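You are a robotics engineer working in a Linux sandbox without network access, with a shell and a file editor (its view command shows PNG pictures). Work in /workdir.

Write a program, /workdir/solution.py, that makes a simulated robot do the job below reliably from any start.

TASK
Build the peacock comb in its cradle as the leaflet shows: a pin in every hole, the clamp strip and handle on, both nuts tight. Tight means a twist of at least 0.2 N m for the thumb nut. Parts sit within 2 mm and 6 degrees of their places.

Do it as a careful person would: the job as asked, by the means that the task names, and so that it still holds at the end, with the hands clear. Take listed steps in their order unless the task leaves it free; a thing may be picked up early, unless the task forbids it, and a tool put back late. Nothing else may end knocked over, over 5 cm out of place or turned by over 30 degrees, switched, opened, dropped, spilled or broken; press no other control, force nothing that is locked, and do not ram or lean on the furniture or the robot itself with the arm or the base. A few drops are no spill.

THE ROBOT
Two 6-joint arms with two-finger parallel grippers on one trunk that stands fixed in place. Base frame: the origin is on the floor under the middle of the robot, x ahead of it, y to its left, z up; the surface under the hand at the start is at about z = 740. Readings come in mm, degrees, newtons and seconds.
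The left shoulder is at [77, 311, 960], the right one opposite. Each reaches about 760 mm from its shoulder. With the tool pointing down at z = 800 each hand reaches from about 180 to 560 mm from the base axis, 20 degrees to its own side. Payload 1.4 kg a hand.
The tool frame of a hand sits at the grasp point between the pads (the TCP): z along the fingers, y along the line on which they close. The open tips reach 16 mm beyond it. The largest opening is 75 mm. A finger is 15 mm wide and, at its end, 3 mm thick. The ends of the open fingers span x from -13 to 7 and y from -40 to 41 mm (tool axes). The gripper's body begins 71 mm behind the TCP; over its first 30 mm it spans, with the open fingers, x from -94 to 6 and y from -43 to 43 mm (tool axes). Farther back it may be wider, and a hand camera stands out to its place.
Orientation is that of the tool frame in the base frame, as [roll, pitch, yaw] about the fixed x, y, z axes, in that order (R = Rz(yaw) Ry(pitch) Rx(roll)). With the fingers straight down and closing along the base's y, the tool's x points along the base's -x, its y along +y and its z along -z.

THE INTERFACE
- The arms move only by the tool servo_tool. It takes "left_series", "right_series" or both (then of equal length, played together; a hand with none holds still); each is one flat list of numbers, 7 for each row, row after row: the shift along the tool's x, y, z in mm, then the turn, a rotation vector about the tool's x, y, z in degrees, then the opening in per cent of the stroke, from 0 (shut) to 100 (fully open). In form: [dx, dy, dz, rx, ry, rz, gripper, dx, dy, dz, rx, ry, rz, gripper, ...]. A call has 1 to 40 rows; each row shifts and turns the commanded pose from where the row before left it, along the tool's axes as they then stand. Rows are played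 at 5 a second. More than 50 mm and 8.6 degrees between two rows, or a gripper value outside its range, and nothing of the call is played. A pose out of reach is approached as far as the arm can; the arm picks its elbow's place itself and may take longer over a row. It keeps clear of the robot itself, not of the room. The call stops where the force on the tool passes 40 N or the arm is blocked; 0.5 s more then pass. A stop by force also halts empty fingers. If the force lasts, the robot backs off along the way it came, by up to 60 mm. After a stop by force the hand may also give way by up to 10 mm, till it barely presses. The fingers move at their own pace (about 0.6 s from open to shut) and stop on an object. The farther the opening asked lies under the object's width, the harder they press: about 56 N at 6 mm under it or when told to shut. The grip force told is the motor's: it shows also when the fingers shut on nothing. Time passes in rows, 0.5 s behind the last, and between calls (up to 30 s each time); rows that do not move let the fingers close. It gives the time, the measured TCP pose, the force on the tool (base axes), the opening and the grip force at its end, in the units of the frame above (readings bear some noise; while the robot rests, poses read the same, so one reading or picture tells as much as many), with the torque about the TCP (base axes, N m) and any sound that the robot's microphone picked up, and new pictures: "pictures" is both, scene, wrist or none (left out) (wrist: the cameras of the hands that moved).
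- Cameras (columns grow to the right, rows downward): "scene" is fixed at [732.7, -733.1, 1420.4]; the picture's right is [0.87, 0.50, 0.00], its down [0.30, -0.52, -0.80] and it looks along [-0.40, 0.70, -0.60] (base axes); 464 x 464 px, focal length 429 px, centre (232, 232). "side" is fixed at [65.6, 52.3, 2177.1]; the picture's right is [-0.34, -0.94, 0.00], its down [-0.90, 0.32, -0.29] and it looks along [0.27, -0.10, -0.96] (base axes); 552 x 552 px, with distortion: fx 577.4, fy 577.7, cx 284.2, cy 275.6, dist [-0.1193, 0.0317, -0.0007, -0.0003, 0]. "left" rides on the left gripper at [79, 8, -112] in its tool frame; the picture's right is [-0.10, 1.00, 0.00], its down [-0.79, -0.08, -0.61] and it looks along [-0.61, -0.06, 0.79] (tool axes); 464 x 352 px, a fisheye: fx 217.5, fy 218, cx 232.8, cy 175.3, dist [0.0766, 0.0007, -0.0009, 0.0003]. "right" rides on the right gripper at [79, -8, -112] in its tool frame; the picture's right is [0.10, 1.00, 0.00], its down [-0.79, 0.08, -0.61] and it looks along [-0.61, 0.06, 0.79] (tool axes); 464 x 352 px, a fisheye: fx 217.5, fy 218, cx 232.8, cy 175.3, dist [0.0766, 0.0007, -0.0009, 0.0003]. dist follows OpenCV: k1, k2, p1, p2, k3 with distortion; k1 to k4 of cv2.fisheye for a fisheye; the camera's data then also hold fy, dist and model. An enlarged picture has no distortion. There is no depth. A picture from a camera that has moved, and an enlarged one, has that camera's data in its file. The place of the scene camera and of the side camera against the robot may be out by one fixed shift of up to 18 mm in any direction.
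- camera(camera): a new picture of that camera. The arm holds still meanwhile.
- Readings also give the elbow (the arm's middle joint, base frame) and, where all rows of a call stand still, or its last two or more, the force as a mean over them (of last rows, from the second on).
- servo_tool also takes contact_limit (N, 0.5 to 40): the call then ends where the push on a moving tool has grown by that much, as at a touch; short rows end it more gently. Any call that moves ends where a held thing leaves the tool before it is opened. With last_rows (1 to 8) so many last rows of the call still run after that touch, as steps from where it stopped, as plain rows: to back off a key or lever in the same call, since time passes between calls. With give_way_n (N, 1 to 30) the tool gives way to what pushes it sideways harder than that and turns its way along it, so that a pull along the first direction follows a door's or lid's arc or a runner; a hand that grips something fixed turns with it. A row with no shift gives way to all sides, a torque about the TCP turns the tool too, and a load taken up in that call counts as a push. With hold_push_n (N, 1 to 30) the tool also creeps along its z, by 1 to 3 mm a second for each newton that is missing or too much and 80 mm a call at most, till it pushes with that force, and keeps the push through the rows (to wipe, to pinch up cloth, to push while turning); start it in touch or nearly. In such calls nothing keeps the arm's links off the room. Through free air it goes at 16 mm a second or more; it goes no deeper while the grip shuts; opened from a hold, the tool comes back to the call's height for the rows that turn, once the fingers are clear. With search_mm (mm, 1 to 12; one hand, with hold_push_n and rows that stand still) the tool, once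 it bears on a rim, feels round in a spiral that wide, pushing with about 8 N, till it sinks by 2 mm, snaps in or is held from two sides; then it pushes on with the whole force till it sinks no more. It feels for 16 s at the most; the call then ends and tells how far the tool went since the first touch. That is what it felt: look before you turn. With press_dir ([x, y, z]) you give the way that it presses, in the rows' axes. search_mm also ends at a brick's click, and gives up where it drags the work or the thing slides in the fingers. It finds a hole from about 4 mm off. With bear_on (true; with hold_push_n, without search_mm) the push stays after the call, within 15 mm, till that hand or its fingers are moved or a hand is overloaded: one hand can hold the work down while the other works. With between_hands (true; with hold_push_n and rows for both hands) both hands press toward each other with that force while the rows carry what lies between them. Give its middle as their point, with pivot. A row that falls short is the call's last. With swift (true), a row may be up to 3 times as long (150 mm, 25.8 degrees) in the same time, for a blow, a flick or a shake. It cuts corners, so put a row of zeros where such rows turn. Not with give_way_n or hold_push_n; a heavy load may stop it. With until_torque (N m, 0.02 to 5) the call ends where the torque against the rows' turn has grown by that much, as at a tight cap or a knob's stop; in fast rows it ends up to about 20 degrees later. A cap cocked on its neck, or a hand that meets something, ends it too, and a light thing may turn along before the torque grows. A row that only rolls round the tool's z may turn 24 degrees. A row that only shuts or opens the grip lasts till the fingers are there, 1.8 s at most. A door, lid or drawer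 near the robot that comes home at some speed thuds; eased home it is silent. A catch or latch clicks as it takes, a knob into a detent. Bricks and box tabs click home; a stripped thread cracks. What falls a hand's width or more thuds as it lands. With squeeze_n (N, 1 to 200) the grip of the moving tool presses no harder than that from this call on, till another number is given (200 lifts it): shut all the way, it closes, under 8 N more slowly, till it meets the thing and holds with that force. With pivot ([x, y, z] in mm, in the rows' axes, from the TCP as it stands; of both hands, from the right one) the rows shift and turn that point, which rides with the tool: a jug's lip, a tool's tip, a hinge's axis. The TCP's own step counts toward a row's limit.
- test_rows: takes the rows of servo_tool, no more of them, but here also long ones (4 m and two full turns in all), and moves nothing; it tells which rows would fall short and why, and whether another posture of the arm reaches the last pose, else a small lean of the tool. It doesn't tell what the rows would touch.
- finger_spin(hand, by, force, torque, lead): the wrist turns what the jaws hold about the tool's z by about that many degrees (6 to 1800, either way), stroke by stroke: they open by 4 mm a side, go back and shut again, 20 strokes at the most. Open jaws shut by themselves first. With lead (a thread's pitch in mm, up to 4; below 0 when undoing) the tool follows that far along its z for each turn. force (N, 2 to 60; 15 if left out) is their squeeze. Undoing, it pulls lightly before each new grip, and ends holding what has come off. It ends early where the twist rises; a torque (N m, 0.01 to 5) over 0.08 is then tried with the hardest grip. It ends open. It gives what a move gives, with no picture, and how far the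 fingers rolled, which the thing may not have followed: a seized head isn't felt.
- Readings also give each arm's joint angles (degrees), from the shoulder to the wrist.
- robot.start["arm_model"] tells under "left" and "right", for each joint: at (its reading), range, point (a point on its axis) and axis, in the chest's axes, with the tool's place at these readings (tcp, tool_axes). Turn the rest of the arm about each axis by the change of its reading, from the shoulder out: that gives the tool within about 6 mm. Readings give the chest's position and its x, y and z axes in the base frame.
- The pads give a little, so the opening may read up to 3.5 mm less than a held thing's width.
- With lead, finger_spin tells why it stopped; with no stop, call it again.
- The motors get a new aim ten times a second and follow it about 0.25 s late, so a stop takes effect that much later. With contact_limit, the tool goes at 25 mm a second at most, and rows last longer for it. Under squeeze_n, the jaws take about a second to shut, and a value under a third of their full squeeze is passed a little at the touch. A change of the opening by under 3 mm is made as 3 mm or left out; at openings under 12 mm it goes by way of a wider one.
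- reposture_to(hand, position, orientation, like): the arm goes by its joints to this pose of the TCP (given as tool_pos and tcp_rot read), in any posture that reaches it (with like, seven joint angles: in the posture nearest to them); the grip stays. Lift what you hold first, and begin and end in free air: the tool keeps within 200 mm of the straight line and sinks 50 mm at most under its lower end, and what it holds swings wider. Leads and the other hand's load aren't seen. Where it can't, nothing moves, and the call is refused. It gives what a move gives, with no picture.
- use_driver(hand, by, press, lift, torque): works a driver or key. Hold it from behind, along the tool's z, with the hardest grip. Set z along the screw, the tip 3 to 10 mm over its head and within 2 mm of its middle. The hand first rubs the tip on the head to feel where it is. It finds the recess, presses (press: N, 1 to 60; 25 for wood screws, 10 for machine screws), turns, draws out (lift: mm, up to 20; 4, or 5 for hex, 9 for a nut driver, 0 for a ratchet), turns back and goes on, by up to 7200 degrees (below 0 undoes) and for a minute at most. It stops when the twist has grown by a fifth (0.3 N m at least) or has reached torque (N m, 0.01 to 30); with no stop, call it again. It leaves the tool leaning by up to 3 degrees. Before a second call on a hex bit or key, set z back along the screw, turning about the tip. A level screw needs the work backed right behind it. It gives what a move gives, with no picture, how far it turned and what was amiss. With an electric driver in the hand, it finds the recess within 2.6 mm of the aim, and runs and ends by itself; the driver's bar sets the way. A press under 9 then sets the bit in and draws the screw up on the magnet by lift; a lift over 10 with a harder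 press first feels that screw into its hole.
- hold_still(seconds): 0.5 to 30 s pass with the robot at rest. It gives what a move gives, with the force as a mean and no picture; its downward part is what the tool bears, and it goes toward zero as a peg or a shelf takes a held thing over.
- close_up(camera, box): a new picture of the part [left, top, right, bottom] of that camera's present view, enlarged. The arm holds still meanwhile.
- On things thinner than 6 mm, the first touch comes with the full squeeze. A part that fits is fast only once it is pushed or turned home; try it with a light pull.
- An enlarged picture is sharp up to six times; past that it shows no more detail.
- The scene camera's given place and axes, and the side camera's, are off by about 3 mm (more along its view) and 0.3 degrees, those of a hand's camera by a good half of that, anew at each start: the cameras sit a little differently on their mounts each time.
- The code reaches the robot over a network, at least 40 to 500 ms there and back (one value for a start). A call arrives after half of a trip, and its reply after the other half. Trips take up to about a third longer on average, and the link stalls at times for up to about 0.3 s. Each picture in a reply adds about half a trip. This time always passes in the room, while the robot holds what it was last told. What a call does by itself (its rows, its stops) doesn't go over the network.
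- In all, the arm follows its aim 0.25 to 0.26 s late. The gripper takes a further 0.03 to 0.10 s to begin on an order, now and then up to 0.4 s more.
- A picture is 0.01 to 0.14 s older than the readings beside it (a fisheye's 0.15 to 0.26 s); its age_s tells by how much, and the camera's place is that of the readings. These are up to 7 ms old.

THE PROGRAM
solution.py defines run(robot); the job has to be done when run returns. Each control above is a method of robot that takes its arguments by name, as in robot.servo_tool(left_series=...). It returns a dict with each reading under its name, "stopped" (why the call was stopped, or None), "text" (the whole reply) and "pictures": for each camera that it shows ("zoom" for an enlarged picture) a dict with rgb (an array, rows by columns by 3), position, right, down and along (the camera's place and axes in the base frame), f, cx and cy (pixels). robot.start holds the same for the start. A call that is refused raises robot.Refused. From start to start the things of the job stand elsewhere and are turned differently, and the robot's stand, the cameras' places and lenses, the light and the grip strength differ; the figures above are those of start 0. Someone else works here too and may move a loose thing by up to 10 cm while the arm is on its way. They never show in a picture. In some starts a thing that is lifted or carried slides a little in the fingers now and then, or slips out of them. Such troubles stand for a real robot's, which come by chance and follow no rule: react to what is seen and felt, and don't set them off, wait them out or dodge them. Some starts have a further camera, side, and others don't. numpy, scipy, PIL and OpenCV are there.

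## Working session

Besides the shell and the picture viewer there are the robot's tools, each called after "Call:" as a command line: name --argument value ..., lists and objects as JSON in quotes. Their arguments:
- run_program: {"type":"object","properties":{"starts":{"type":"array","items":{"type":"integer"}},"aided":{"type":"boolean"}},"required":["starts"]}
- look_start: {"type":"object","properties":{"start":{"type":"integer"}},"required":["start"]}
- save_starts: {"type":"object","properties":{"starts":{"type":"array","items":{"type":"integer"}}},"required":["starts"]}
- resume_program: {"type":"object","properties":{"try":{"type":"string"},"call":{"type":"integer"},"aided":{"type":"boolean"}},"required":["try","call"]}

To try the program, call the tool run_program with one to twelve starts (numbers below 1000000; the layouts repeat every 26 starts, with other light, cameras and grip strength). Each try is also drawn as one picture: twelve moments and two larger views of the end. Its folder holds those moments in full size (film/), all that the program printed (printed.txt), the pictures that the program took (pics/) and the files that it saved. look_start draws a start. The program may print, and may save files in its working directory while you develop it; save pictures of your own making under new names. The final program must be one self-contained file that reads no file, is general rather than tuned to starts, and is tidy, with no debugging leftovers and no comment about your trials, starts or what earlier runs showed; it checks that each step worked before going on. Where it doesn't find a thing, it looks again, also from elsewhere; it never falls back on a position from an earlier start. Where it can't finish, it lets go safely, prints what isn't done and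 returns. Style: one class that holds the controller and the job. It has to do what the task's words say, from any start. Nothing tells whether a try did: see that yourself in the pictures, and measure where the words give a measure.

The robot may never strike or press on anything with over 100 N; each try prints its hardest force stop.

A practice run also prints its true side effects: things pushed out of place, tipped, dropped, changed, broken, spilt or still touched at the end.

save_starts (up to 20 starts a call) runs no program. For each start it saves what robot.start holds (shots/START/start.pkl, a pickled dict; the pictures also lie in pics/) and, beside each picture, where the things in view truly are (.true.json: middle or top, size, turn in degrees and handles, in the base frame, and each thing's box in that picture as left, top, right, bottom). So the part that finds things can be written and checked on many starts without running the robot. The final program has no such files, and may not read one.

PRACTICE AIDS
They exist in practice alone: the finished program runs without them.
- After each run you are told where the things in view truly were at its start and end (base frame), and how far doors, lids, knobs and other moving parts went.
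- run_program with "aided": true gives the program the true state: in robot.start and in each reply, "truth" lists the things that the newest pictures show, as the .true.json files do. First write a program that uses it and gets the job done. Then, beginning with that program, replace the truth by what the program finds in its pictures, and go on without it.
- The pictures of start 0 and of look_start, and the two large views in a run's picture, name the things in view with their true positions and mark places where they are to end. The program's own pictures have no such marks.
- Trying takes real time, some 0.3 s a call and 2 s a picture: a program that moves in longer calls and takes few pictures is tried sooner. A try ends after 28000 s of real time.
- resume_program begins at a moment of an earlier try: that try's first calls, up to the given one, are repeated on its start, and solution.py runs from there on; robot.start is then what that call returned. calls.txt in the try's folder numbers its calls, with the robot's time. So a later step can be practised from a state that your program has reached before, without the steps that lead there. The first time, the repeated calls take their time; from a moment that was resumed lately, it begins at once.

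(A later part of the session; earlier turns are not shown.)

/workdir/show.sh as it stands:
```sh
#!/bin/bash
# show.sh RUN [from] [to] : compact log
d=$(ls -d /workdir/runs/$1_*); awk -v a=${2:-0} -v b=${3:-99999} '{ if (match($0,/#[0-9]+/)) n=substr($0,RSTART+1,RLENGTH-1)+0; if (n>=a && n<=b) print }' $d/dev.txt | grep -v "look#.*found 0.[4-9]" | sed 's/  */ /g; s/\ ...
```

```bash
cd /workdir && ./show.sh 017 | grep -v "428.0, -66\|snap"
```

```text
 TRUE thumb nut [456.0, -192.0, 760.0] -65.0 0 [753.0, 768.0] {}
PLAN right 0.008394238066290867 [0.37 0. -0.93] [0.36 0.1 -0.93]
 TRUE thumb nut [456.0, -192.0, 760.0] -65.0 0 [753.0, 768.0] {}
#2 r t530 r25 at [-59.6 -171.3 815.5] err [-1.4 1.5 1.5 0.2 -0.2 0.1] dq [-16.4 -12.5 41.5 -25.5 13.2 58.8] F [0.7, -0.4, 1.3] [0.01, 0.05, 0.05] gap 41.6 0.0
 look#3 r zoom [-0.09 0.12 -0.01 -0. 0. -0.] found 0.22 n 64 UNSURE
 measure nut [-55.27 -171.8 753.09] [-0.07 -0.09 15.] moved [-0.27 0.2 0.09 -0.05 -0.1 -0.] found 0.35 n 195 [0.25 0.11 0.25 0.28 0.26 0.]
 TRUE thumb nut [456.0, -192.0, 760.0] -65.0 0 [753.0, 768.0] {}
#4 r t533 r2 at [-58. -172.7 790.2] err [0.5 -0.1 0.1 0.3 -0.2 -0.1] dq [-0.1 3.4 1.5 -4.8 0.1 -0.1] F [-0.1, 0.6, 1.0] [-0.02, 0.03, -0.02] gap 41.6 0.0
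 look#5 r zoom [0.16 0.18 -0.09 -0.02 -0.05 0.04] found 0.25 n 42 UNSURE
 measure nut [-55.44 -172.03 753.24] [-0.11 -0.16 15.] moved [-0.17 -0.23 0.15 -0.04 -0.08 -0.] found 0.31 n 215 [0.26 0.11 0.21 0.26 0.25 0.]
 TRUE thumb nut [456.0, -192.0, 760.0] -65.0 0 [753.0, 768.0] {}
#6 r t536 r3 at [-58.8 -173.2 775.2] err [-0. -0.4 -0.1 -0.1 0.1 -0.1] dq [0.1 2.1 0.8 -2.7 0.2 -0.1] F [-0.3, 0.7, 1.3] [0.0, 0.06, -0.04] gap 41.6 0.1
 TRUE thumb nut [456.0, -192.0, 760.0] -65.0 0 [753.0, 768.0] {}
#7 r t537 r0 at [-58.5 -173.2 775.] err [0.3 0.1 -0.1 0. -0.1 0.1] dq F [-0.1, 0.0, 3.5] [-0.03, 0.09, -0.03] gap 24.5 55.8
 grip [5.17 0.38 21.43] [-0.37 -0. -0.93]
 TRUE thumb nut [455.0, -193.0, 784.0] -65.0 0 [776.0, 791.0] {}
#8 r t540 r4 at [-60.5 -173.6 798.4] err [-1.9 -0.5 -1.7 -0. 0.5 -0.] dq [-0. -3.4 -1.5 4.9 -0. -0.] F [-0.7, 0.4, -1.2] [-0.02, -0.04, -0.01] gap 24.5 55.9
 TRUE thumb nut [511.0, -129.0, 867.0] -65.0 0 [860.0, 875.0] {}
#9 r t545 r16 at [-3.1 -110.1 882.2] err [-0.1 -0.9 -1. -0.1 0.2 0.2] dq [5.8 7.4 -33.5 25.7 2.1 5.4] F [-3.5, -2.8, -1.1] [0.0, -0.06, 0.01] gap 24.5 56.0
 TRUE thumb nut [512.0, -129.0, 867.0] -65.0 0 [860.0, 875.0] {}
#10 l t549 r8 at [-92.4 40.4 969.5] err [0.1 0.6 -0.9 0.2 -0.1 0.1] dq [4.9 16.2 -20.2 4.7 -5.8 -8.2] F [-3.1, 1.9, -2.1] [0.0, -0.03, 0.08] gap 75.1 0.1
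 measure nut [0.81 -109.37 859.93] [0.36 0.07 15.2] moved [0.72 -0.38 -0.38 0.44 0.01 0.] found 0.53 n 224 [0.07 0.05 0.05 0.41 0.31 0.]
 grip [4.77 -0.18 22.01] [-0.37 -0.01 -0.93]
 miss 5.325265742137415
 TRUE thumb nut [513.0, -127.0, 861.0] -66.0 1 [853.0, 868.0] {}
#13 r t552 r2 at [-1.1 -107.9 875.4] err [0.9 0.5 0.7 0.1 0. 0.2] dq [0. 1.3 -0.6 0. 0. 1.7] F [-4.0, -1.4, -0.4] [0.04, -0.01, 0.06] gap 24.5 56.1
 TRUE thumb nut [513.0, -127.0, 861.0] -66.0 1 [853.0, 868.0] {}
 miss 1.5235713211472237
 miss 1.5235713211472237
 miss 1.5235713211472237
 measure nut [2.32 -107.1 853.05] [1.39 1.39 13.87] moved [-0.24 0.01 -0.04 0.49 0.68 0.] found 0.49 n 225 [0.07 0.05 0.05 0.42 0.34 0.01]
 grip [4.99 -0.11 21.97] [-0.38 -0.02 -0.92]
 TRUE thumb nut [510.0, -128.0, 847.0] -66.0 3 [839.0, 855.0] {}
#17 r t556 r5 at [-3.4 -108.8 861.5] err [0.1 0.2 0.9 0.1 -0.1 0.] dq [0. 1.8 0. 0. 0. 0.] F [-2.8, -0.8, 0.2] [-0.02, -0.02, 0.0] gap 24.5 55.7
 measure nut [-0.77 -108.14 839.35] [1.32 3.45 13.87] moved [0.05 0.1 0.22 0.29 0.44 -0.01] found 0.38 n 222 [0.07 0.05 0.06 0.43 0.35 0.02]
 grip [4.85 -0.02 21.79] [-0.39 -0.03 -0.92]
STATE 19
 TRUE thumb nut [511.0, -128.0, 845.0] -65.0 1 [838.0, 853.0] {}
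#20 r t560 r2 at [-3.2 -108.8 860.1] err [1. 0.4 2.6 0.1 -0.4 -0.] dq [0. 0.5 0. 0. 0. 0.] F [-2.1, -0.8, 0.5] [0.01, -0.1, -0.01] gap 24.3 55.9
 measure nut [-0.07 -107.92 837.88] [1.37 0.94 13.82] moved [0.43 0.18 -0.16 0.43 -2.52 -0.05] found 0.36 n 227 [0.07 0.05 0.06 0.47 0.37 0.03]
 grip [4.47 0.05 22.09] [-0.35 -0.02 -0.94]
STATE 22
 TRUE thumb nut [511.0, -128.0, 845.0] -114.0 1 [838.0, 853.0] {}
#23 r t565 r9 at [-2.5 -105.1 860.4] err [0. 0.5 1.2 0.9 0.4 -0.4] dq [1.9 5.2 -9.5 13.9 15.3 49.3] F [-1.8, -2.3, -1.2] [0.26, -0.04, 0.03] gap 24.3 56.1
 measure nut [-0.67 -106.72 838.38] [0.35 0.45 -35.37] moved [-0.39 0.31 0.32 -0.46 0. 0.] found 0.49 n 251 [0.13 0.12 0.12 0.4 0.34 0.01]
 grip [4.83 0.08 21.62] [-0.34 -0.02 -0.94]
 TRUE thumb nut [510.0, -127.0, 845.0] -114.0 0 [838.0, 853.0] {}
#26 r t568 r0 at [-2.5 -105.4 860.6] err [0.2 -0.3 0.3 -0.2 -0.1 0.] dq F [-0.2, -0.6, 1.1] [0.04, 0.03, 0.01] gap 42.3 0.0
 measure nut [-0.51 -107.25 838.12] [0.27 -0.14 -35.37] moved [0.16 -0.52 -0.26 -0.25 -0.53 -0.] found 0.44 n 320 [0.15 0.12 0.11 0.41 0.37 0.]
 TRUE thumb nut [510.0, -127.0, 845.0] -114.0 0 [838.0, 853.0] {}
#29 r t575 r19 at [0.2 -110.8 860.3] err [1.6 0.5 1.1 0.2 -0.3 -0.2] dq [-3.3 -3. 5.8 -6.2 -32.8 -110.3] F [-3.9, -2.1, -0.3] [0.0, -0.04, 0.02] gap 42.3 0.1
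 TRUE thumb nut [512.0, -128.0, 845.0] -114.0 0 [838.0, 853.0] {}
#30 r t577 r0 at [-0.5 -110.3 860.4] err [-0.7 0.4 0.1 0.1 0.2 0.3] dq F [-2.9, -0.7, 0.2] [0.03, -0.01, 0.03] gap 24.5 56.3
 TRUE thumb nut [511.0, -128.0, 845.0] 136.0 0 [837.0, 853.0] {}
#31 r t583 r19 at [-1.6 -105.9 860.2] err [1. -0.3 1.6 0.3 -0. 0.4] dq [3.6 3. -5.1 5.6 33.8 110.2] F [-3.8, -3.0, 0.0] [0.21, -0.1, 0.02] gap 24.5 55.4
 TRUE thumb nut [511.0, -128.0, 845.0] 136.0 0 [837.0, 852.0] {}
#32 r t585 r0 at [-1.6 -106.2 860.] err [-0. -0.3 -0.2 -0.1 -0. -0.4] dq F [-3.9, -2.2, 0.9] [0.04, -0.03, 0.02] gap 42.5 0.0
 measure nut [0.01 -107.44 837.61] [0.28 -0.2 -35.37] moved [0.52 -0.19 -0.51 -0.01 -0.06 -0.] found 0.44 n 321 [0.15 0.13 0.11 0.42 0.37 0.]
 TRUE thumb nut [511.0, -128.0, 845.0] 136.0 0 [837.0, 852.0] {}
#35 r t592 r19 at [-0.5 -111.4 859.8] err [0.9 -0.2 1.1 -0.1 -0.3 -0.4] dq [-3.4 -3. 5.9 -6.1 -33.4 -110.] F [-4.3, -1.0, -0.1] [0.0, -0.03, -0.02] gap 42.5 0.1
 TRUE thumb nut [512.0, -128.0, 845.0] 136.0 0 [837.0, 852.0] {}
#36 r t594 r0 at [-0.7 -111. 859.8] err [-0.2 0.4 0.1 0.1 0. 0.2] dq F [-4.1, -1.9, 0.5] [-0.02, -0.04, -0.03] gap 24.8 55.6
 TRUE thumb nut [511.0, -128.0, 844.0] 27.0 0 [837.0, 852.0] {}
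#37 r t600 r19 at [-2.4 -105.6 859.3] err [0.2 0. 1.2 0.4 -0.3 0.4] dq [3.6 3.2 -5.6 6. 33.5 110.] F [-4.1, -3.0, 0.3] [0.06, -0.01, 0.05] gap 24.8 56.0
 TRUE thumb nut [511.0, -128.0, 844.0] 27.0 0 [837.0, 852.0] {}
#38 r t602 r0 at [-2.5 -105.5 859.2] err [-0.1 0.1 -0.1 -0.2 0.2 -0.3] dq F [-4.3, -3.7, -0.8] [0.02, -0.02, 0.02] gap 41.8 0.1
 measure nut [-0.09 -107.18 837.54] [0.33 -0.26 -35.37] moved [-0.1 0.25 -0.06 0.03 -0.07 -0.] found 0.45 n 324 [0.15 0.13 0.11 0.42 0.36 0.]
 TRUE thumb nut [511.0, -128.0, 844.0] 27.0 0 [837.0, 852.0] {}
#41 r t609 r19 at [-0.3 -110.7 859.7] err [1. 0.5 1.6 0.1 -0.1 -0.3] dq [-3.5 -2.9 5.5 -5.8 -33.5 -110.1] F [-4.1, -0.8, -0.5] [-0.01, -0.04, -0.04] gap 41.8 0.0
 TRUE thumb nut [512.0, -128.0, 844.0] 27.0 0 [837.0, 852.0] {}
#42 r t611 r0 at [-0.6 -110.7 859.7] err [-0.3 -0.1 -0. 0.2 0.1 0.3] dq F [-2.0, -0.2, 0.8] [0.0, 0.02, -0.06] gap 24.3 56.2
 TRUE thumb nut [511.0, -128.0, 844.0] -82.0 0 [837.0, 852.0] {}
#43 r t616 r19 at [-2.2 -105.9 859.4] err [0.4 -0.3 1.7 0.5 -0.1 0.2] dq [3.7 3.1 -5.3 5.7 34. 110.2] F [-4.6, -2.5, 0.6] [0.1, -0.1, 0.04] gap 24.1 56.2
 TRUE thumb nut [511.0, -128.0, 844.0] -82.0 0 [837.0, 852.0] {}
#44 r t619 r0 at [-2.3 -106.3 859.2] err [-0.1 -0.3 -0.2 -0.2 0.2 -0.4] dq F [-3.3, -1.9, -1.1] [-0.01, -0.02, 0.0] gap 42.1 0.1
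 measure nut [-0.2 -107.33 837.2] [0.27 -0.34 -35.37] moved [-0.12 -0.14 -0.35 -0.08 -0.06 -0.] found 0.43 n 323 [0.15 0.13 0.11 0.42 0.37 0.]
 TRUE thumb nut [511.0, -128.0, 844.0] -82.0 0 [837.0, 852.0] {}
#47 r t626 r19 at [-0.9 -110.9 858.4] err [0.5 0.3 0.8 0.1 -0.2 -0.3] dq [-3.4 -3.1 6. -6.3 -33.4 -110.3] F [-3.9, -0.7, -0.5] [0.03, -0.07, -0.04] gap 42.1 0.0
 TRUE thumb nut [511.0, -128.0, 844.0] -82.0 0 [837.0, 852.0] {}
#48 r t628 r0 at [-0.7 -110.9 858.4] err [0.2 0. -0.1 0.1 0.1 0.2] dq F [-4.2, -2.2, 0.7] [0.01, -0.01, 0.02] gap 24.7 56.4
 TRUE thumb nut [511.0, -128.0, 844.0] 168.0 0 [836.0, 852.0] {}
#49 r t633 r19 at [-2. -105.8 858.2] err [0.5 -0.1 1.1 0.2 0.1 0.] dq [3.7 3.2 -5.7 6. 33.9 110.2] F [-4.5, -2.6, 0.5] [0.23, -0.13, 0.04] gap 24.7 55.8
 TRUE thumb nut [511.0, -128.0, 844.0] 168.0 0 [836.0, 851.0] {}
#50 r t635 r0 at [-2. -105.6 858.3] err [-0. 0.1 0.1 0. -0. 0.] dq F [-3.9, -2.0, 0.0] [0.05, -0.02, 0.04] gap 41.6 0.0
 measure nut [0.13 -107.6 836.76] [0.14 -0.36 -35.37] moved [0.33 -0.27 -0.44 -0.13 0.02 -0.] found 0.39 n 319 [0.15 0.14 0.12 0.42 0.38 0.]
 TRUE thumb nut [511.0, -128.0, 844.0] 168.0 0 [836.0, 851.0] {}
#53 r t642 r19 at [-0.9 -111.3 858.1] err [0.4 -0.1 1. 0. -0. -0.3] dq [-3.5 -3.1 6. -6.2 -33.4 -110.1] F [-5.3, -1.2, 0.0] [-0.01, -0.02, -0.07] gap 41.6 0.2
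 TRUE thumb nut [511.0, -128.0, 844.0] 168.0 0 [836.0, 851.0] {}
#54 r t644 r0 at [-0.9 -111.3 858.2] err [-0. 0. 0. -0. -0.1 0.1] dq F [-3.3, -0.4, -0.5] [-0.02, -0.06, -0.04] gap 24.8 56.1
 TRUE thumb nut [511.0, -128.0, 844.0] 58.0 0 [836.0, 851.0] {}
#55 r t650 r19 at [-3. -105.7 857.9] err [-0.5 -0.1 1.3 0.4 0.1 -0.1] dq [3.6 3.1 -5.4 5.7 33.7 110.] F [-4.5, -4.3, 0.7] [0.16, -0.08, 0.06] gap 24.7 56.1
 TRUE thumb nut [511.0, -128.0, 844.0] 58.0 0 [836.0, 851.0] {}
#56 r t652 r0 at [-3.3 -105.7 857.6] err [-0.3 0. -0.3 -0.1 0.2 0.] dq F [-4.0, -3.0, -0.9] [0.06, -0.02, 0.03] gap 41.8 0.1
 measure nut [0.12 -108.1 836.23] [0.79 -0.56 -35.37] moved [-0.01 -0.5 -0.53 0.55 -0.39 0.] found 0.37 n 320 [0.15 0.13 0.12 0.44 0.39 0.]
STATE 58
```

```bash
cd /workdir && ls && wc -l src/*.py exp/*.py dev_hooks.py && cat mk.sh && cat src/a_core.py src/b_kit.py
```

```text
__pycache__
base.py
dev_hooks.py
dv.py
exp
geo.py
kin.py
mk.sh
mont.py
old
pics
runs
shots
show.sh
solution.py
src
start0
sub.py
tmp
  155 src/a_core.py
   90 src/b_kit.py
  194 src/c_vision.py
  111 src/d_arm.py
  248 src/e_ctrl.py
  194 src/f_job.py
   25 exp/e1.py
   22 exp/e2.py
   12 exp/e3.py
   17 exp/e4.py
   22 exp/e5.py
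   21 exp/e6.py
   30 exp/e7.py
   70 dev_hooks.py
 1211 total
#!/bin/bash
# mk.sh [experiment file]: builds solution.py with dev hooks; mk.sh final: without
cd /workdir
if [ "$1" = final ]; then cat src/*.py > solution.py; else cat src/*.py $1 dev_hooks.py > solution.py; fi
python3 -m py_compile solution.py && wc -l solution.py
"""Builds the peacock comb: eight pins, the clamp strip, the handle and two thumb nuts.

The arms' readings are too coarse for this, so the hand cameras are used as the measure: shapes of
the kit are fitted to the edges in their pictures. All poses are 4 x 4 matrices in mm. The kit frame
has its origin on the floor under the middle of the comb bar, y along the bar and z up.
"""
from contextlib import suppress
from functools import lru_cache
from itertools import product
from types import SimpleNamespace

import cv2
import numpy as np
from scipy.spatial import ConvexHull
from scipy.spatial.distance import cdist
from scipy.spatial.transform import Rotation

X, Y, Z = np.eye(3)
DEG = np.pi / 180


# ---------------------------------------------------------------- poses

def unit(v):
    return v / (np.linalg.norm(v, axis=-1, keepdims=True) + 1e-12)


def frame(p=(0, 0, 0), R=None):
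    T = np.eye(4)
    T[:3, 3] = p
    if R is not None:
        T[:3, :3] = R
    return T


def spin(vector):
    """Rotation matrix of a rotation vector in degrees."""
    return Rotation.from_rotvec(np.asarray(vector, float) * DEG).as_matrix()


def turn_of(R):
    """Rotation vector, in degrees, of a rotation matrix."""
    return Rotation.from_matrix(R).as_rotvec() / DEG


def inv(T):
    return frame(-T[:3, :3].T @ T[:3, 3], T[:3, :3].T)


def at(T, points):
    return np.asarray(points, float) @ T[:3, :3].T + T[:3, 3]


def nudge(step, pivot):
    """The motion that turns by step[3:] about the pivot and shifts by step[:3]."""
    R = spin(step[3:])
    return frame(pivot + step[:3] - R @ pivot, R)


def between(A, B, pivot):
    """The step that takes pose A to pose B, about the pivot."""
    D = B @ inv(A)
    return np.r_[at(D, pivot) - pivot, turn_of(D[:3, :3])]


def lean(heading, pitch):
    """Tool axes with the fingers pitched from straight down toward the heading."""
    return spin(Z * heading) @ spin(-Y * pitch) @ np.diag([-1.0, 1.0, -1.0])


def spread(shift, turn, axes=np.eye(3)):
    """Covariance of a step with these deviations along and about the given axes."""
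    A = np.kron(np.eye(2), axes)
    return A @ np.diag(np.r_[np.broadcast_to(shift, 3), np.broadcast_to(turn, 3)] ** 2) @ A.T


# ---------------------------------------------------------------- shapes

UNKNOWN, MAPLE, PLY, TABLE, WALNUT, HOLE, RED, BRASS, STEEL, ROBOT = range(10)
SHADE = np.array([0, 1, 1, -1, -1, -1, -1, 0, 0, -1])


def solid(points, material, flank=None):
    """A convex solid: its face planes with their materials, and its edges cut into short pieces."""
    points = np.asarray(points, float)
    hull = ConvexHull(points)
    pieces = []
    for i, (corners, others) in enumerate(zip(hull.simplices, hull.neighbors)):
        for k, j in enumerate(others):
            m, n = hull.equations[i, :3], hull.equations[j, :3]
            if i < j and m @ n < 0.9999:
                a, b = points[np.delete(corners, k)]
                cuts = np.linspace(a, b, int(np.linalg.norm(b - a) / 6) + 2)
                pieces += [(p, q, m, n) for p, q in zip(cuts, cuts[1:])]
    middle = (points.min(0) + points.max(0)) / 2
    planes = np.unique(hull.equations.round(5), axis=0)
    return SimpleNamespace(planes=planes, edges=np.array(pieces), points=points,
                           middle=middle, radius=np.linalg.norm(points - middle, axis=1).max(),
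                           materials=np.where(planes[:, 2] > 0.9, material, flank or material))


def block(xs, ys, zs, material, flank=None):
    return solid([(x, y, z) for x in xs for y in ys for z in zs], material, flank)


def turned(profile, material, place=(0, 0, 0), axes=np.eye(3), sides=24):
    """A convex solid of revolution from (radius, height) pairs."""
    angles = np.arange(sides) * 2 * np.pi / sides
    grow = 2 / (1 + np.cos(np.pi / sides))
    points = [(grow * r * np.cos(a), grow * r * np.sin(a), z) for r, z in profile for a in angles]
    return solid(at(frame(place, axes), points), material)


def shape(solids):
    edges, points = np.concatenate([s.edges for s in solids]), np.concatenate([s.points for s in solids])
    return SimpleNamespace(solids=solids, edges=edges, points=points, marks=np.unique(np.r_[points, edges[:, 0]], axis=0),
                           low=points.min(0), high=points.max(0))


def clearance(body, T, scene, least=20.0):
    """The least distance from a shape to the (shape, pose) pairs, if under the given one."""
    for other, S in scene:
        M = inv(S) @ T
        for a, b, motion in ((body, other, M), (other, body, inv(M))):
            marks = at(motion, a.marks)
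            marks = marks[((marks > b.low - 20) & (marks < b.high + 20)).all(1)]
            for s in b.solids if len(marks) else ():
                least = min(least, (marks @ s.planes[:, :3].T + s.planes[:, 3]).max(1).min())
    return least


def cast(origin, rays, scene):
    """Distance, material and face normal where each ray first meets the (shape, pose) pairs."""
    reach = np.full(len(rays), np.inf)
    material = np.zeros(len(rays), int)
    normal = np.zeros((len(rays), 3))
    for body, T in scene:
        o, d = at(inv(T), origin), rays @ T[:3, :3]
        for s in body.solids:
            c = s.middle - o
            near = np.flatnonzero(c @ c - (d @ c) ** 2 < s.radius ** 2)
            if not len(near):
                continue
            slope = d[near] @ s.planes[:, :3].T + 1e-12
            t = -(s.planes[:, :3] @ o + s.planes[:, 3]) / slope
            entries = np.where(slope < 0, t, -np.inf)
            enter = entries.max(1)
            hit = (enter < np.where(slope > 0, t, np.inf).min(1)) & (enter > 0) & (enter < reach[near])
            reach[near[hit]] = enter[hit]
            face = entries[hit].argmax(1)
            material[near[hit]] = s.materials[face]
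            normal[near[hit]] = s.planes[face, :3] @ T[:3, :3].T
    return reach, material, normal


# ---------------------------------------------------------------- the kit's measures

TABLE_TOP, BOARD_TOP, BAR_TOP, STUD_TOP = 740.0, 753.0, 808.8, 846.3
RACK_TOP = 807.0
BOARD_X, BOARD_Y = (-180.0, 119.6), (-410.0, 410.0)
SIDES = {'left': 1, 'right': -1}
NEAR_ROW = [(-11.0, y) for y in (77.0, 33.0, -11.0, -55.0)]
FAR_ROW = [(11.0, y) for y in (55.0, 11.0, -33.0, -77.0)]
RACK_X, RACK_Y = 20.0, (200.0, 242.0, 284.0, 326.0)
STUD_Y = 108.0
PIN_HEAD, PIN_SHANK = 12.0, 50.0
STRIP_THICK, FOOT_THICK, NUT_HIGH, NUT_WIDE = 8.0, 3.0, 15.0, 26.0
GRIP_HEIGHT = 34.0


def bore(radius, x, y, z):
    return turned([(radius, -0.02), (radius, 0.02)], HOLE, (x, y, z), sides=16)


def kit_shape():
    solids = [block(BOARD_X, BOARD_Y, (TABLE_TOP, BOARD_TOP), PLY, TABLE),
              block((-21, 21), (-125, 125), (795, BAR_TOP), MAPLE)]
    for s in (1, -1):
        solids += [block((-30, 30), (94 * s, 136 * s), (BOARD_TOP, 795), WALNUT),
                   block((-30, 30), (125.5 * s, 136 * s), (795, 803.7), WALNUT),
                   block((-30, -21.5), (94 * s, 125.5 * s), (795, 803.7), WALNUT),
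                   block((21.5, 30), (94 * s, 125.5 * s), (795, 803.7), WALNUT),
                   block((8, 32), (175 * s, 351 * s), (793, RACK_TOP), WALNUT),
                   block((8, 32), (175 * s, 185 * s), (BOARD_TOP, 793), WALNUT),
                   block((8, 32), (341 * s, 351 * s), (BOARD_TOP, 793), WALNUT),
                   turned([(3, BAR_TOP), (3, 841.5), (1, STUD_TOP)], STEEL, (0, STUD_Y * s, 0), sides=16)]
    return shape(solids)


def finger_solids(gap, sections):
    """Both fingers between cross-sections, each given as its z, its front x and its thickness there."""
    def corners(side, z, front, thick):
        back = -7.1 - 0.79 * (15.3 - z)
        return [(x, side * (y + gap / 2), z) for x, t in ((front, thick), (back, min(thick, 2))) for y in (0, t)]
    return [solid([c for section in part for c in corners(side, *section)], ROBOT) for side in (1, -1) for part in sections]


FINGER_END = [(16.1, 5.2, 1.1), (12, 7.3, 1.8), (-14.1, 7.3, 6.33)]
FINGER_ROOT = [(-14.1, 7.3, 6.33), (-66, 7.3, 28)]


@lru_cache(maxsize=None)
def hand_shape(gap):
    """The fingers, the gripper's body, the wrist and the camera, in the tool frame."""
    return shape(finger_solids(gap, (FINGER_END, FINGER_ROOT))
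                 + [block((-94, 6), (-48, 48), (-101, -66), ROBOT), block((-78, -10), (-34, 34), (-200, -101), ROBOT),
                    block((6, 93), (-22, 22), (-132, -97), ROBOT)])


KIT = kit_shape()
DESK = shape([block((-240, 500), (-700, 700), (700, TABLE_TOP), TABLE)])
PIN = shape([turned([(6, 0), (6, PIN_HEAD - 0.7), (5.3, PIN_HEAD)], BRASS),
             turned([(0.25, -PIN_SHANK), (1, 4 - PIN_SHANK), (1, 0)], STEEL, sides=12)])
STRIP = shape([block((-19, 19), (-125, 125), (0, STRIP_THICK), WALNUT)]
              + [bore(3.75, 0, STUD_Y * s, STRIP_THICK) for s in (1, -1)])
HANDLE = shape([block((-11, 11), (63 * s, 121 * s), (0, FOOT_THICK), BRASS) for s in (1, -1)]
               + [block((-11, 11), (63 * s, 66 * s), (FOOT_THICK, 44), BRASS) for s in (1, -1)]
               + [turned([(7, -63), (9.5, -35), (10, 0), (9.5, 35), (7, 63)], RED, (0, 0, GRIP_HEIGHT), spin(X * 90))])
NUT = shape([turned([(12.8, 5), (12.8, NUT_HIGH - 1), (12.2, NUT_HIGH)], BRASS, sides=32), turned([(7.5, 0), (7.5, 5)], BRASS),
             bore(3.1, 0, 0, NUT_HIGH)])




def grip(point, pad, heading, pitch, roll=0.0):
    """The tool's pose against a thing when the pad point (tool frame) lies at its point."""
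    R = spin(Y * roll) @ lean(heading, pitch)
    return frame(point - R @ np.asarray(pad, float), R)


def kind(name, body, width, opening, grips, entry, leads, turns):
    """What is known of a part: how it can be held (with a cost for each way) and how it is put in place."""
    return SimpleNamespace(name=name, body=body, width=width, opening=opening, grips=sorted(grips, key=lambda g: g[0]),
                           entry=entry, leads=np.array(leads, float), round=turns > 2,
                           turns=[frame(R=spin(Z * a)) for a in np.arange(turns) * 360 / turns])


STUDS = [(0, STUD_Y * s, 0) for s in (1, -1)]
PINS = kind('pin', PIN, 12, 26, [(((p - 36) / 12) ** 2, grip(Z * 7.5, (1.5, 0, 12), 0, p)) for p in range(24, 70, 6)],
            BAR_TOP + PIN_SHANK, [-Z * PIN_SHANK], 24)
STRIPS = kind('strip', STRIP, 38, 54, [(((p - 24) / 12) ** 2 + (y / 20) ** 2 + (d - 9) / 2, grip((0, y, 4), (0, 0, d), -90, p))
                                      for p in range(12, 43, 6) for y in (0, 15, 30) for d in (9, 13)], STUD_TOP, STUDS, 2)
HANDLES = kind('handle', HANDLE, 20, 42, [(((p - 24) / 12) ** 2 + (y / 20) ** 2 + (r / 20) ** 2, grip((0, y, GRIP_HEIGHT), (0, 0, 6), -90, p, r))
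                                         for p in range(12, 43, 6) for y in (0, 15) for r in (-15, 0, 15)], STUD_TOP, STUDS, 2)
NUTS = kind('nut', NUT, 25.6, 42, [(((p - 22) / 12) ** 2, grip(Z * 10, (1, 0, 11.5), 0, p)) for p in range(16, 66, 6)], STUD_TOP, [np.zeros(3)], 24)
```

```bash
cd /workdir && cat src/c_vision.py src/d_arm.py
```

```text
# ---------------------------------------------------------------- pictures

def make_view(picture):
    """A picture with its lens; its pose is the camera's as read, in the base frame."""
    axes = np.array([picture['right'], picture['down'], picture['along']], float).T
    rgb = np.asarray(picture['rgb'])[:, :, :3].astype(np.float32)
    return SimpleNamespace(
        rgb=rgb, smooth=cv2.GaussianBlur(rgb, (0, 0), 0.6), maps={},
        pose=frame(picture['position'], Rotation.from_matrix(axes).as_matrix()),
        f=np.array([picture['f'], picture.get('fy', picture['f'])], float),
        centre=np.array([picture['cx'], picture['cy']], float) - 0.5,
        lens=picture.get('model'), dist=picture.get('dist'), size=np.array(rgb.shape[1::-1]), faith=150, hidden=[])


def project(view, points):
    """Pixels of points; those behind the camera land far outside the picture."""
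    x, y, z = np.moveaxis((points - view.pose[:3, 3]) @ view.pose[:3, :3], -1, 0)
    r = np.hypot(x, y) + 1e-9
    if view.lens == 'fisheye':
        k = view.dist
        t = np.arctan2(r, z)
        seen = t < 1.0
        scale = t * (1 + t * t * (k[0] + t * t * (k[1] + t * t * (k[2] + t * t * k[3])))) / r
        x, y = x * scale, y * scale
    else:
        seen = z > r * (0.8 if view.lens else 0.2)
        z = np.where(seen, z, 1e9)
        x, y = x / z, y / z
        if view.lens:
            k1, k2, p1, p2, k3 = view.dist
            s = x * x + y * y
            scale = 1 + s * (k1 + s * (k2 + s * k3))
            x, y = (x * scale + 2 * p1 * x * y + p2 * (s + 2 * x * x),
                    y * scale + 2 * p2 * x * y + p1 * (s + 2 * y * y))
    return np.where(seen[..., None], np.stack([x, y], -1) * view.f + view.centre, -1e4)


def inside(view, pixels, margin=2):
    return ((pixels > margin) & (pixels < view.size - 1 - margin)).all(-1)


def sample(image, pixels):
    """Interpolated picture values at an array of pixels (rows by columns by 2)."""
    return cv2.remap(image, pixels.astype(np.float32), None, cv2.INTER_LINEAR, borderMode=cv2.BORDER_REPLICATE)


def outline(view, body, T, others=(), spacing=3.0):
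    """Points on the edges of a shape that should show in the view, with the kind of each edge."""
    eye = view.pose[:3, 3]
    a, b, m, n = np.moveaxis(body.edges, 1, 0)
    to_eye = at(inv(T), eye) - a
    front_m, front_n = (m * to_eye).sum(1) > 0, (n * to_eye).sum(1) > 0
    keep = (front_m != front_n) | (front_m & ((m * n).sum(1) < 0.5))
    a, b = at(T, a[keep]), at(T, b[keep])
    ua, ub = project(view, a), project(view, b)
    keep = (inside(view, ua) | inside(view, ub)) & (np.minimum(ua, ub) > -9e3).all(1)
    a, b, length = a[keep], b[keep], np.linalg.norm(ub - ua, axis=1)[keep] + 1e-9
    marks = np.arange(spacing / 2, length.sum(), spacing)
    k = np.searchsorted(np.cumsum(length), marks)
    points = b[k] + (a[k] - b[k]) * ((np.cumsum(length)[k] - marks) / length[k])[:, None]
    along = unit(b[k] - a[k])
    rays = unit(points - eye)
    across = unit(np.cross(rays, along))
    aside = across * 1.0 / view.f[0]
    reach, material, normal = cast(eye, unit(np.r_[rays - aside, rays + aside, rays]), [(body, T), *others])
    material, normal = material.reshape(3, -1)[:2], normal.reshape(3, -1, 3)
    visible = reach[2 * len(rays):] > np.linalg.norm(points - eye, axis=1) - 0.5
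    same = material[0] == material[1]
    fold = (normal[0] * normal[1]).sum(1) < 0.7
    sign = (SHADE[material[1]] - SHADE[material[0]]) // 2 * (SHADE[material].prod(0) != 0)
    weight = np.where(sign != 0, 1.0, np.where(same, 0.4, 0.7))
    keep = visible & (~same | fold) & inside(view, project(view, points))
    return SimpleNamespace(points=points[keep], along=along[keep], across=across[keep], sign=sign[keep],
                           weight=weight[keep], material=material.T[keep])


def normals(view, points, along, across):
    """Pixels of edge points, and the picture's direction across each edge."""
    u = project(view, points)
    t = unit(project(view, points + along * 0.1) - u)
    n = np.stack([-t[..., 1], t[..., 0]], -1)
    side = ((project(view, points + across * 0.1) - u) * n).sum(-1, keepdims=True)
    return u, n * np.sign(side)


def edge_candidates(view, line, u, n, reach, count=4):
    """The strongest steps in the picture across each edge point: offsets in pixels, and strengths."""
    offsets = np.arange(-reach - 2, reach + 2.5, 1.0)
    t = np.stack([-n[:, 1], n[:, 0]], 1)
    pixels = u[:, None] + n[:, None] * offsets[:, None]
    profile = sum(sample(view.smooth, pixels + t[:, None] * s) for s in (-1, 0, 1)) / 3
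    step = (profile[:, 2:] - profile[:, :-2]) / 2
    slope = np.where(line.sign[:, None] != 0, step.mean(2) * line.sign[:, None], np.sqrt((step ** 2).mean(2)))
    slope = np.maximum(slope, 0) * inside(view, pixels[:, 1:-1], 1)
    before, here, after = slope[:, :-2], slope[:, 1:-1], slope[:, 2:]
    contrast = here / (profile[:, 2:-2].mean(2) + 15)
    strength = np.where((here >= before) & (here > after), contrast ** 2 / (contrast ** 2 + 0.06 ** 2), 0)
    place = offsets[2:-2] + (after - before) / (2 * np.maximum(2 * here - before - after, 1e-6))
    best = np.argsort(-strength * (1 + 0.1 * contrast), axis=1)[:, :count]
    return np.take_along_axis(np.clip(place, -99, 99), best, 1), np.take_along_axis(strength, best, 1)


def fit(views, body, T, cov, pivot=None, others=(), spacing=3.0, passes=(10, 4, 2), guess=None, starts=24):
    """Moves a shape from pose T, within the covariance, onto the edges in the views.

    The result has the pose, its covariance, and the share of the expected edges that was found.
    """
    pivot = T[:3, 3].copy() if pivot is None else pivot
    prior, T = T, T if guess is None else guess
    stiffness = np.linalg.inv(cov + np.eye(6) * 1e-8)
    random = np.random.default_rng(0)
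    result = SimpleNamespace(pose=T, cov=cov, found=0.0, count=0, support=0.0)
    for index, reach in enumerate(passes):
        rows = []
        base = between(prior, T, pivot)
        moved = pivot + base[:3]
        for view in views:
            line = outline(view, body, T, [*others, *view.hidden], spacing)
            if len(line.points):
                u, n = normals(view, line.points, line.along, line.across)
                slide = np.stack([((project(view, line.points + e * 0.05) - u) * n).sum(1) / 0.05 for e in (X, Y, Z)], 1)
                rows.append((np.c_[slide, np.cross(line.points - moved, slide) * DEG], line.weight,
                             line.weight * min(1.0, view.faith / len(u)), *edge_candidates(view, line, u, n, reach)))
        if not rows:
            return result
        J, weight, trust, place, strength = (np.concatenate(c) for c in zip(*rows))
        steps = np.zeros((1, 6))
        if index == 0:
            tries = random.multivariate_normal(np.zeros(6), cov, starts)
            size = np.sqrt(((tries @ J.T) ** 2).mean(1, keepdims=True))
            steps = np.r_[steps, tries * np.minimum(1, 0.5 * reach / (size + 1e-9))]
        for width in np.geomspace(max(0.3 * reach, 0.8), max(0.1 * reach, 0.6), 8):
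            miss = place - (steps @ J.T)[:, :, None]
            match = strength * np.exp(-0.5 * (miss / width) ** 2)
            pull = trust[:, None] * match / (match.sum(2, keepdims=True) + 0.25) / width ** 2
            H = np.einsum('mn,ni,nj->mij', pull.sum(2), J, J, optimize=True) + stiffness
            steps = np.linalg.solve(H, ((pull * place).sum(2) @ J - stiffness @ base)[:, :, None])[:, :, 0]
        total = steps + base
        score = np.log1p(match.sum(2) / 0.25) @ trust - 0.5 * ((total @ stiffness) * total).sum(1)
        best = score.argmax()
        T = nudge(steps[best], moved) @ T
        hits = match[best].max(1)
        result = SimpleNamespace(pose=T, cov=np.linalg.inv(H[best]), found=hits @ weight / weight.sum(),
                                 count=len(J), support=hits @ weight)
    return result


def edge_maps(view, blur):
    """How near each pixel is to a step of brightness (12 directions) or of colour (12 more)."""
    if blur not in view.maps:
        level = cv2.GaussianBlur(view.rgb.mean(2), (0, 0), 1.5) + 15
        gx, gy = (cv2.Sobel(view.smooth, cv2.CV_32F, *d) / 8 / level[:, :, None] for d in ((1, 0), (0, 1)))
        steps = [gx * np.cos(a) + gy * np.sin(a) for a in np.arange(12) * np.pi / 6]
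        full = np.sqrt((gx ** 2 + gy ** 2).mean(2))
        maps = []
        for step in [np.maximum(s.mean(2), 0) for s in steps] + [np.sqrt((s ** 2).mean(2)) for s in steps]:
            strength = (step ** 2 / (step ** 2 + 0.08 ** 2) * (step > 0.88 * full)).astype(np.float32)
            near = cv2.GaussianBlur(cv2.dilate(strength, np.ones((blur | 1,) * 2, np.uint8)), (0, 0), blur / 2)
            maps.append(near - 0.7 * cv2.blur(near, (8 * blur + 1,) * 2))
        view.maps[blur] = np.array(maps)
    return view.maps[blur]


def rate(view, line, motions, blur):
    """How well an outline lies on the picture's edges after each of many rigid motions."""
    scores = []
    for M in np.array_split(motions, len(motions) * len(line.points) // 200000 + 1):
        R = M[:, :3, :3].transpose(0, 2, 1)
        u, n = normals(view, line.points @ R + M[:, None, :3, 3], line.along @ R, line.across @ R)
        angle = np.arctan2(n[..., 1], n[..., 0]) + np.pi * (line.sign < 0)
        kind = np.round(angle / (np.pi / 6)).astype(int) % 12 + 12 * (line.sign == 0)
        seen = inside(view, u)
        column, row = np.moveaxis(np.round(u).astype(int) * seen[..., None], -1, 0)
        scores.append((edge_maps(view, blur)[kind, row, column] * seen) @ line.weight)
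    return np.concatenate(scores)


def search(views, body, T, cov, pivot, others=(), spacing=6.0, count=3000, blurs=(6, 4, 3), keep=4):
    """The few best poses of a shape within a wide covariance, by trying many."""
    random = np.random.default_rng(0)
    lines = [outline(v, body, T, [*others, *v.hidden], spacing) for v in views]
    steps = random.multivariate_normal(np.zeros(6), cov, count)
    for index, blur in enumerate(blurs):
        if index:
            parents = np.repeat(steps[:count // 100], 30, 0)
            steps = np.r_[steps[:count // 100], parents + random.multivariate_normal(np.zeros(6), cov, len(parents)) * 0.35 ** index]
        motions = np.tile(np.eye(4), (len(steps), 1, 1))
        motions[:, :3, :3] = spin(steps[:, 3:])
        motions[:, :3, 3] = pivot + steps[:, :3] - motions[:, :3, :3] @ pivot
        order = np.argsort(-sum(rate(v, line, motions, blur) for v, line in zip(views, lines)))
        steps, motions = steps[order], motions[order]
    return [M @ T for M in motions[:keep]]


# ---------------------------------------------------------------- the arm's chain

JOINTS = [0, 1, 3, 4, 5, 6]
STROKE = 75.0


def read_pose(reply, name):
    return frame(reply[name + '_tool_pos'], Rotation.from_euler('xyz', reply[name + '_tcp_rot'], degrees=True).as_matrix())


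def make_chain(model, chest):
    return SimpleNamespace(
        zero=np.array(model['at'])[JOINTS], limits=np.array(model['range'])[JOINTS],
        points=np.array(model['point'])[JOINTS] + chest, axes=unit(np.array(model['axis'])[JOINTS]),
        tool=frame(np.array(model['tcp']) + chest, Rotation.from_matrix(np.array(model['tool_axes']).T).as_matrix()))


def forward(chain, q):
    """Tool pose, its step for one degree of each joint, and the points on the joints' axes."""
    T, points, axes = np.eye(4), [], []
    for R, point, axis in zip(spin(chain.axes * (q - chain.zero)[:, None]), chain.points, chain.axes):
        points.append(at(T, point))
        axes.append(T[:3, :3] @ axis)
        T = T @ frame(point - R @ point, R)
    T = T @ chain.tool
    return T, np.r_[np.cross(axes, T[:3, 3] - np.array(points)).T * DEG, np.array(axes).T], np.array(points)


def inverse(chain, goal, q, margin=0.0):
    """Joint angles for a tool pose, from a guess; and by how much they miss it."""
    weight = np.array([1, 1, 1, 4, 4, 4.0])
    low, high = chain.limits[:, 0] + margin, chain.limits[:, 1] - margin
    low[2] = max(low[2], 5 * margin)
    last = np.inf
    for _ in range(40):
        T, J, _ = forward(chain, q)
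        miss = between(T, goal, T[:3, 3]) * weight
        if abs(np.linalg.norm(miss) - last) < 0.01 or np.linalg.norm(miss) < 0.01:
            break
        last = np.linalg.norm(miss)
        J = J * weight[:, None]
        step = np.linalg.solve(J.T @ J + 0.01 * np.eye(6), J.T @ miss)
        q = np.clip(q + step * min(1, 20 / np.abs(step).max()), low, high)
    return q, np.linalg.norm(miss)


def swing(start, end, arch=0.0):
    """Postures on the joints' own way, eased at both ends and arched upward by the shoulder."""
    count = int((np.abs(end - start).max() + 2 * arch) / 3.5) + 3
    return [start + (end - start) * (1 - np.cos(a)) / 2 - np.eye(6)[1] * arch * np.sin(a) for a in np.linspace(0, np.pi, count + 1)[1:]]


def skeleton(chain, q):
    """Points along the arm's links, the hand and its camera."""
    T, _, points = forward(chain, q)
    joints = np.r_[points[1:4], at(T, [(-44, 0, -200), (-44, 0, -100), (0, 0, 0), (70, 0, -112)])]
    return np.linspace(joints[:-1], joints[1:], 6).reshape(-1, 3)


def torques(chain, q):
    """Roughly what gravity puts on each joint, in N m."""
    T, J, points = forward(chain, q)
    places = [points[0], points[1:3].mean(0), points[2:4].mean(0), points[4], points[5], at(T, (-44, 0, -90))]
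    weights = np.outer([0, 1.2, 1.3, 0.45, 0.4, 0.7], -9.81e-3 * Z)
    return np.array([np.cross(places[j:] - points[j], weights[j:]).sum(0) @ J[3:, j] for j in range(6)])


# What the readings miss is learnt as seven blocks of six numbers: the joints' zero errors, their sag,
# their play and their scale errors, then a step of the base, one of the tool and a passing rest.
ERROR_START = np.r_[np.zeros(12), -0.16, -0.05, -0.03, 0, -0.05, -0.03, np.zeros(24)]
PASSING = np.array([0.5, 0.5, 0.5, 0.12, 0.12, 0.12])
ERROR_SPREAD = np.r_[[2.5] * 6, 0.1, 0.15, 0.15, 0.6, 0.6, 0.6, [0.04] * 6, [0.4] * 6,
                     9, 9, 3, 0.3, 0.3, 0.8, 2, 2, 2, 0.3, 0.3, 0.3, PASSING]
MID_POSTURE = np.array([0, 40, 85, 40, 90, 0])
PLAY = 0.3

# The lag of a joint behind its command: a bias, its growth with load, the friction band, and a
# passing part for either direction.
DRAG_START = np.array([[0, 0, band, 0, 0] for band in (0.26, 0.88, 0.46, 0.44, 0.34, 0.39)], float)
DRAG_SPREAD = np.array([0.2, 0.03, 0.15, 0.12, 0.12])
SCATTER = np.array([0.1, 0.15, 0.25, 0.27, 0.15, 0.13])
LEAST_STEP = np.array([0.06, 0.2, 0.2, 0.35, 0.25, 0.25])


def true_pose(hand, q, slack):
    """The tool's pose in the kit frame at these readings, and its slopes by joints and by errors."""
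    zero, sag, play, scale, base, mount, rest = hand.error.reshape(7, 6)
    load, swing = torques(hand.chain, q), (q - MID_POSTURE) / 50
    T, J, _ = forward(hand.chain, q + zero + sag * load + play * slack + scale * swing)
    B = nudge(base, BAR_TOP * Z) @ hand.to_kit
    T = B @ T @ nudge(mount, np.zeros(3))
    J = np.kron(np.eye(2), B[:3, :3]) @ J
    lever = np.eye(6)
    lever[:3, 3:] = np.cross(np.eye(3), T[:3, 3] - BAR_TOP * Z).T * DEG
    slopes = np.c_[J, J * load, J * slack, J * swing, lever, np.kron(np.eye(2), T[:3, :3]), np.eye(6)]
    return nudge(rest, T[:3, 3]) @ T, J, slopes


def drag_terms(chain, q, sense):
    return np.c_[np.ones(6), torques(chain, q), sense, sense > 0, sense < 0]


def demands(T, points, across, up, turn, slide=-Z):
    """Weights on a step of the tool: the points may miss by so many mm, if they can still slide there."""
    rows = [np.c_[np.zeros((3, 3)), np.eye(3) / turn]]
    for point in np.atleast_2d(points):
        moves = np.c_[np.eye(3), np.cross(np.eye(3), point - T[:3, 3]).T * DEG]
        rows += [(moves[:2] - np.outer(slide[:2] / slide[2], moves[2])) / across, moves[2:] / up]
    return np.concatenate(rows)
```

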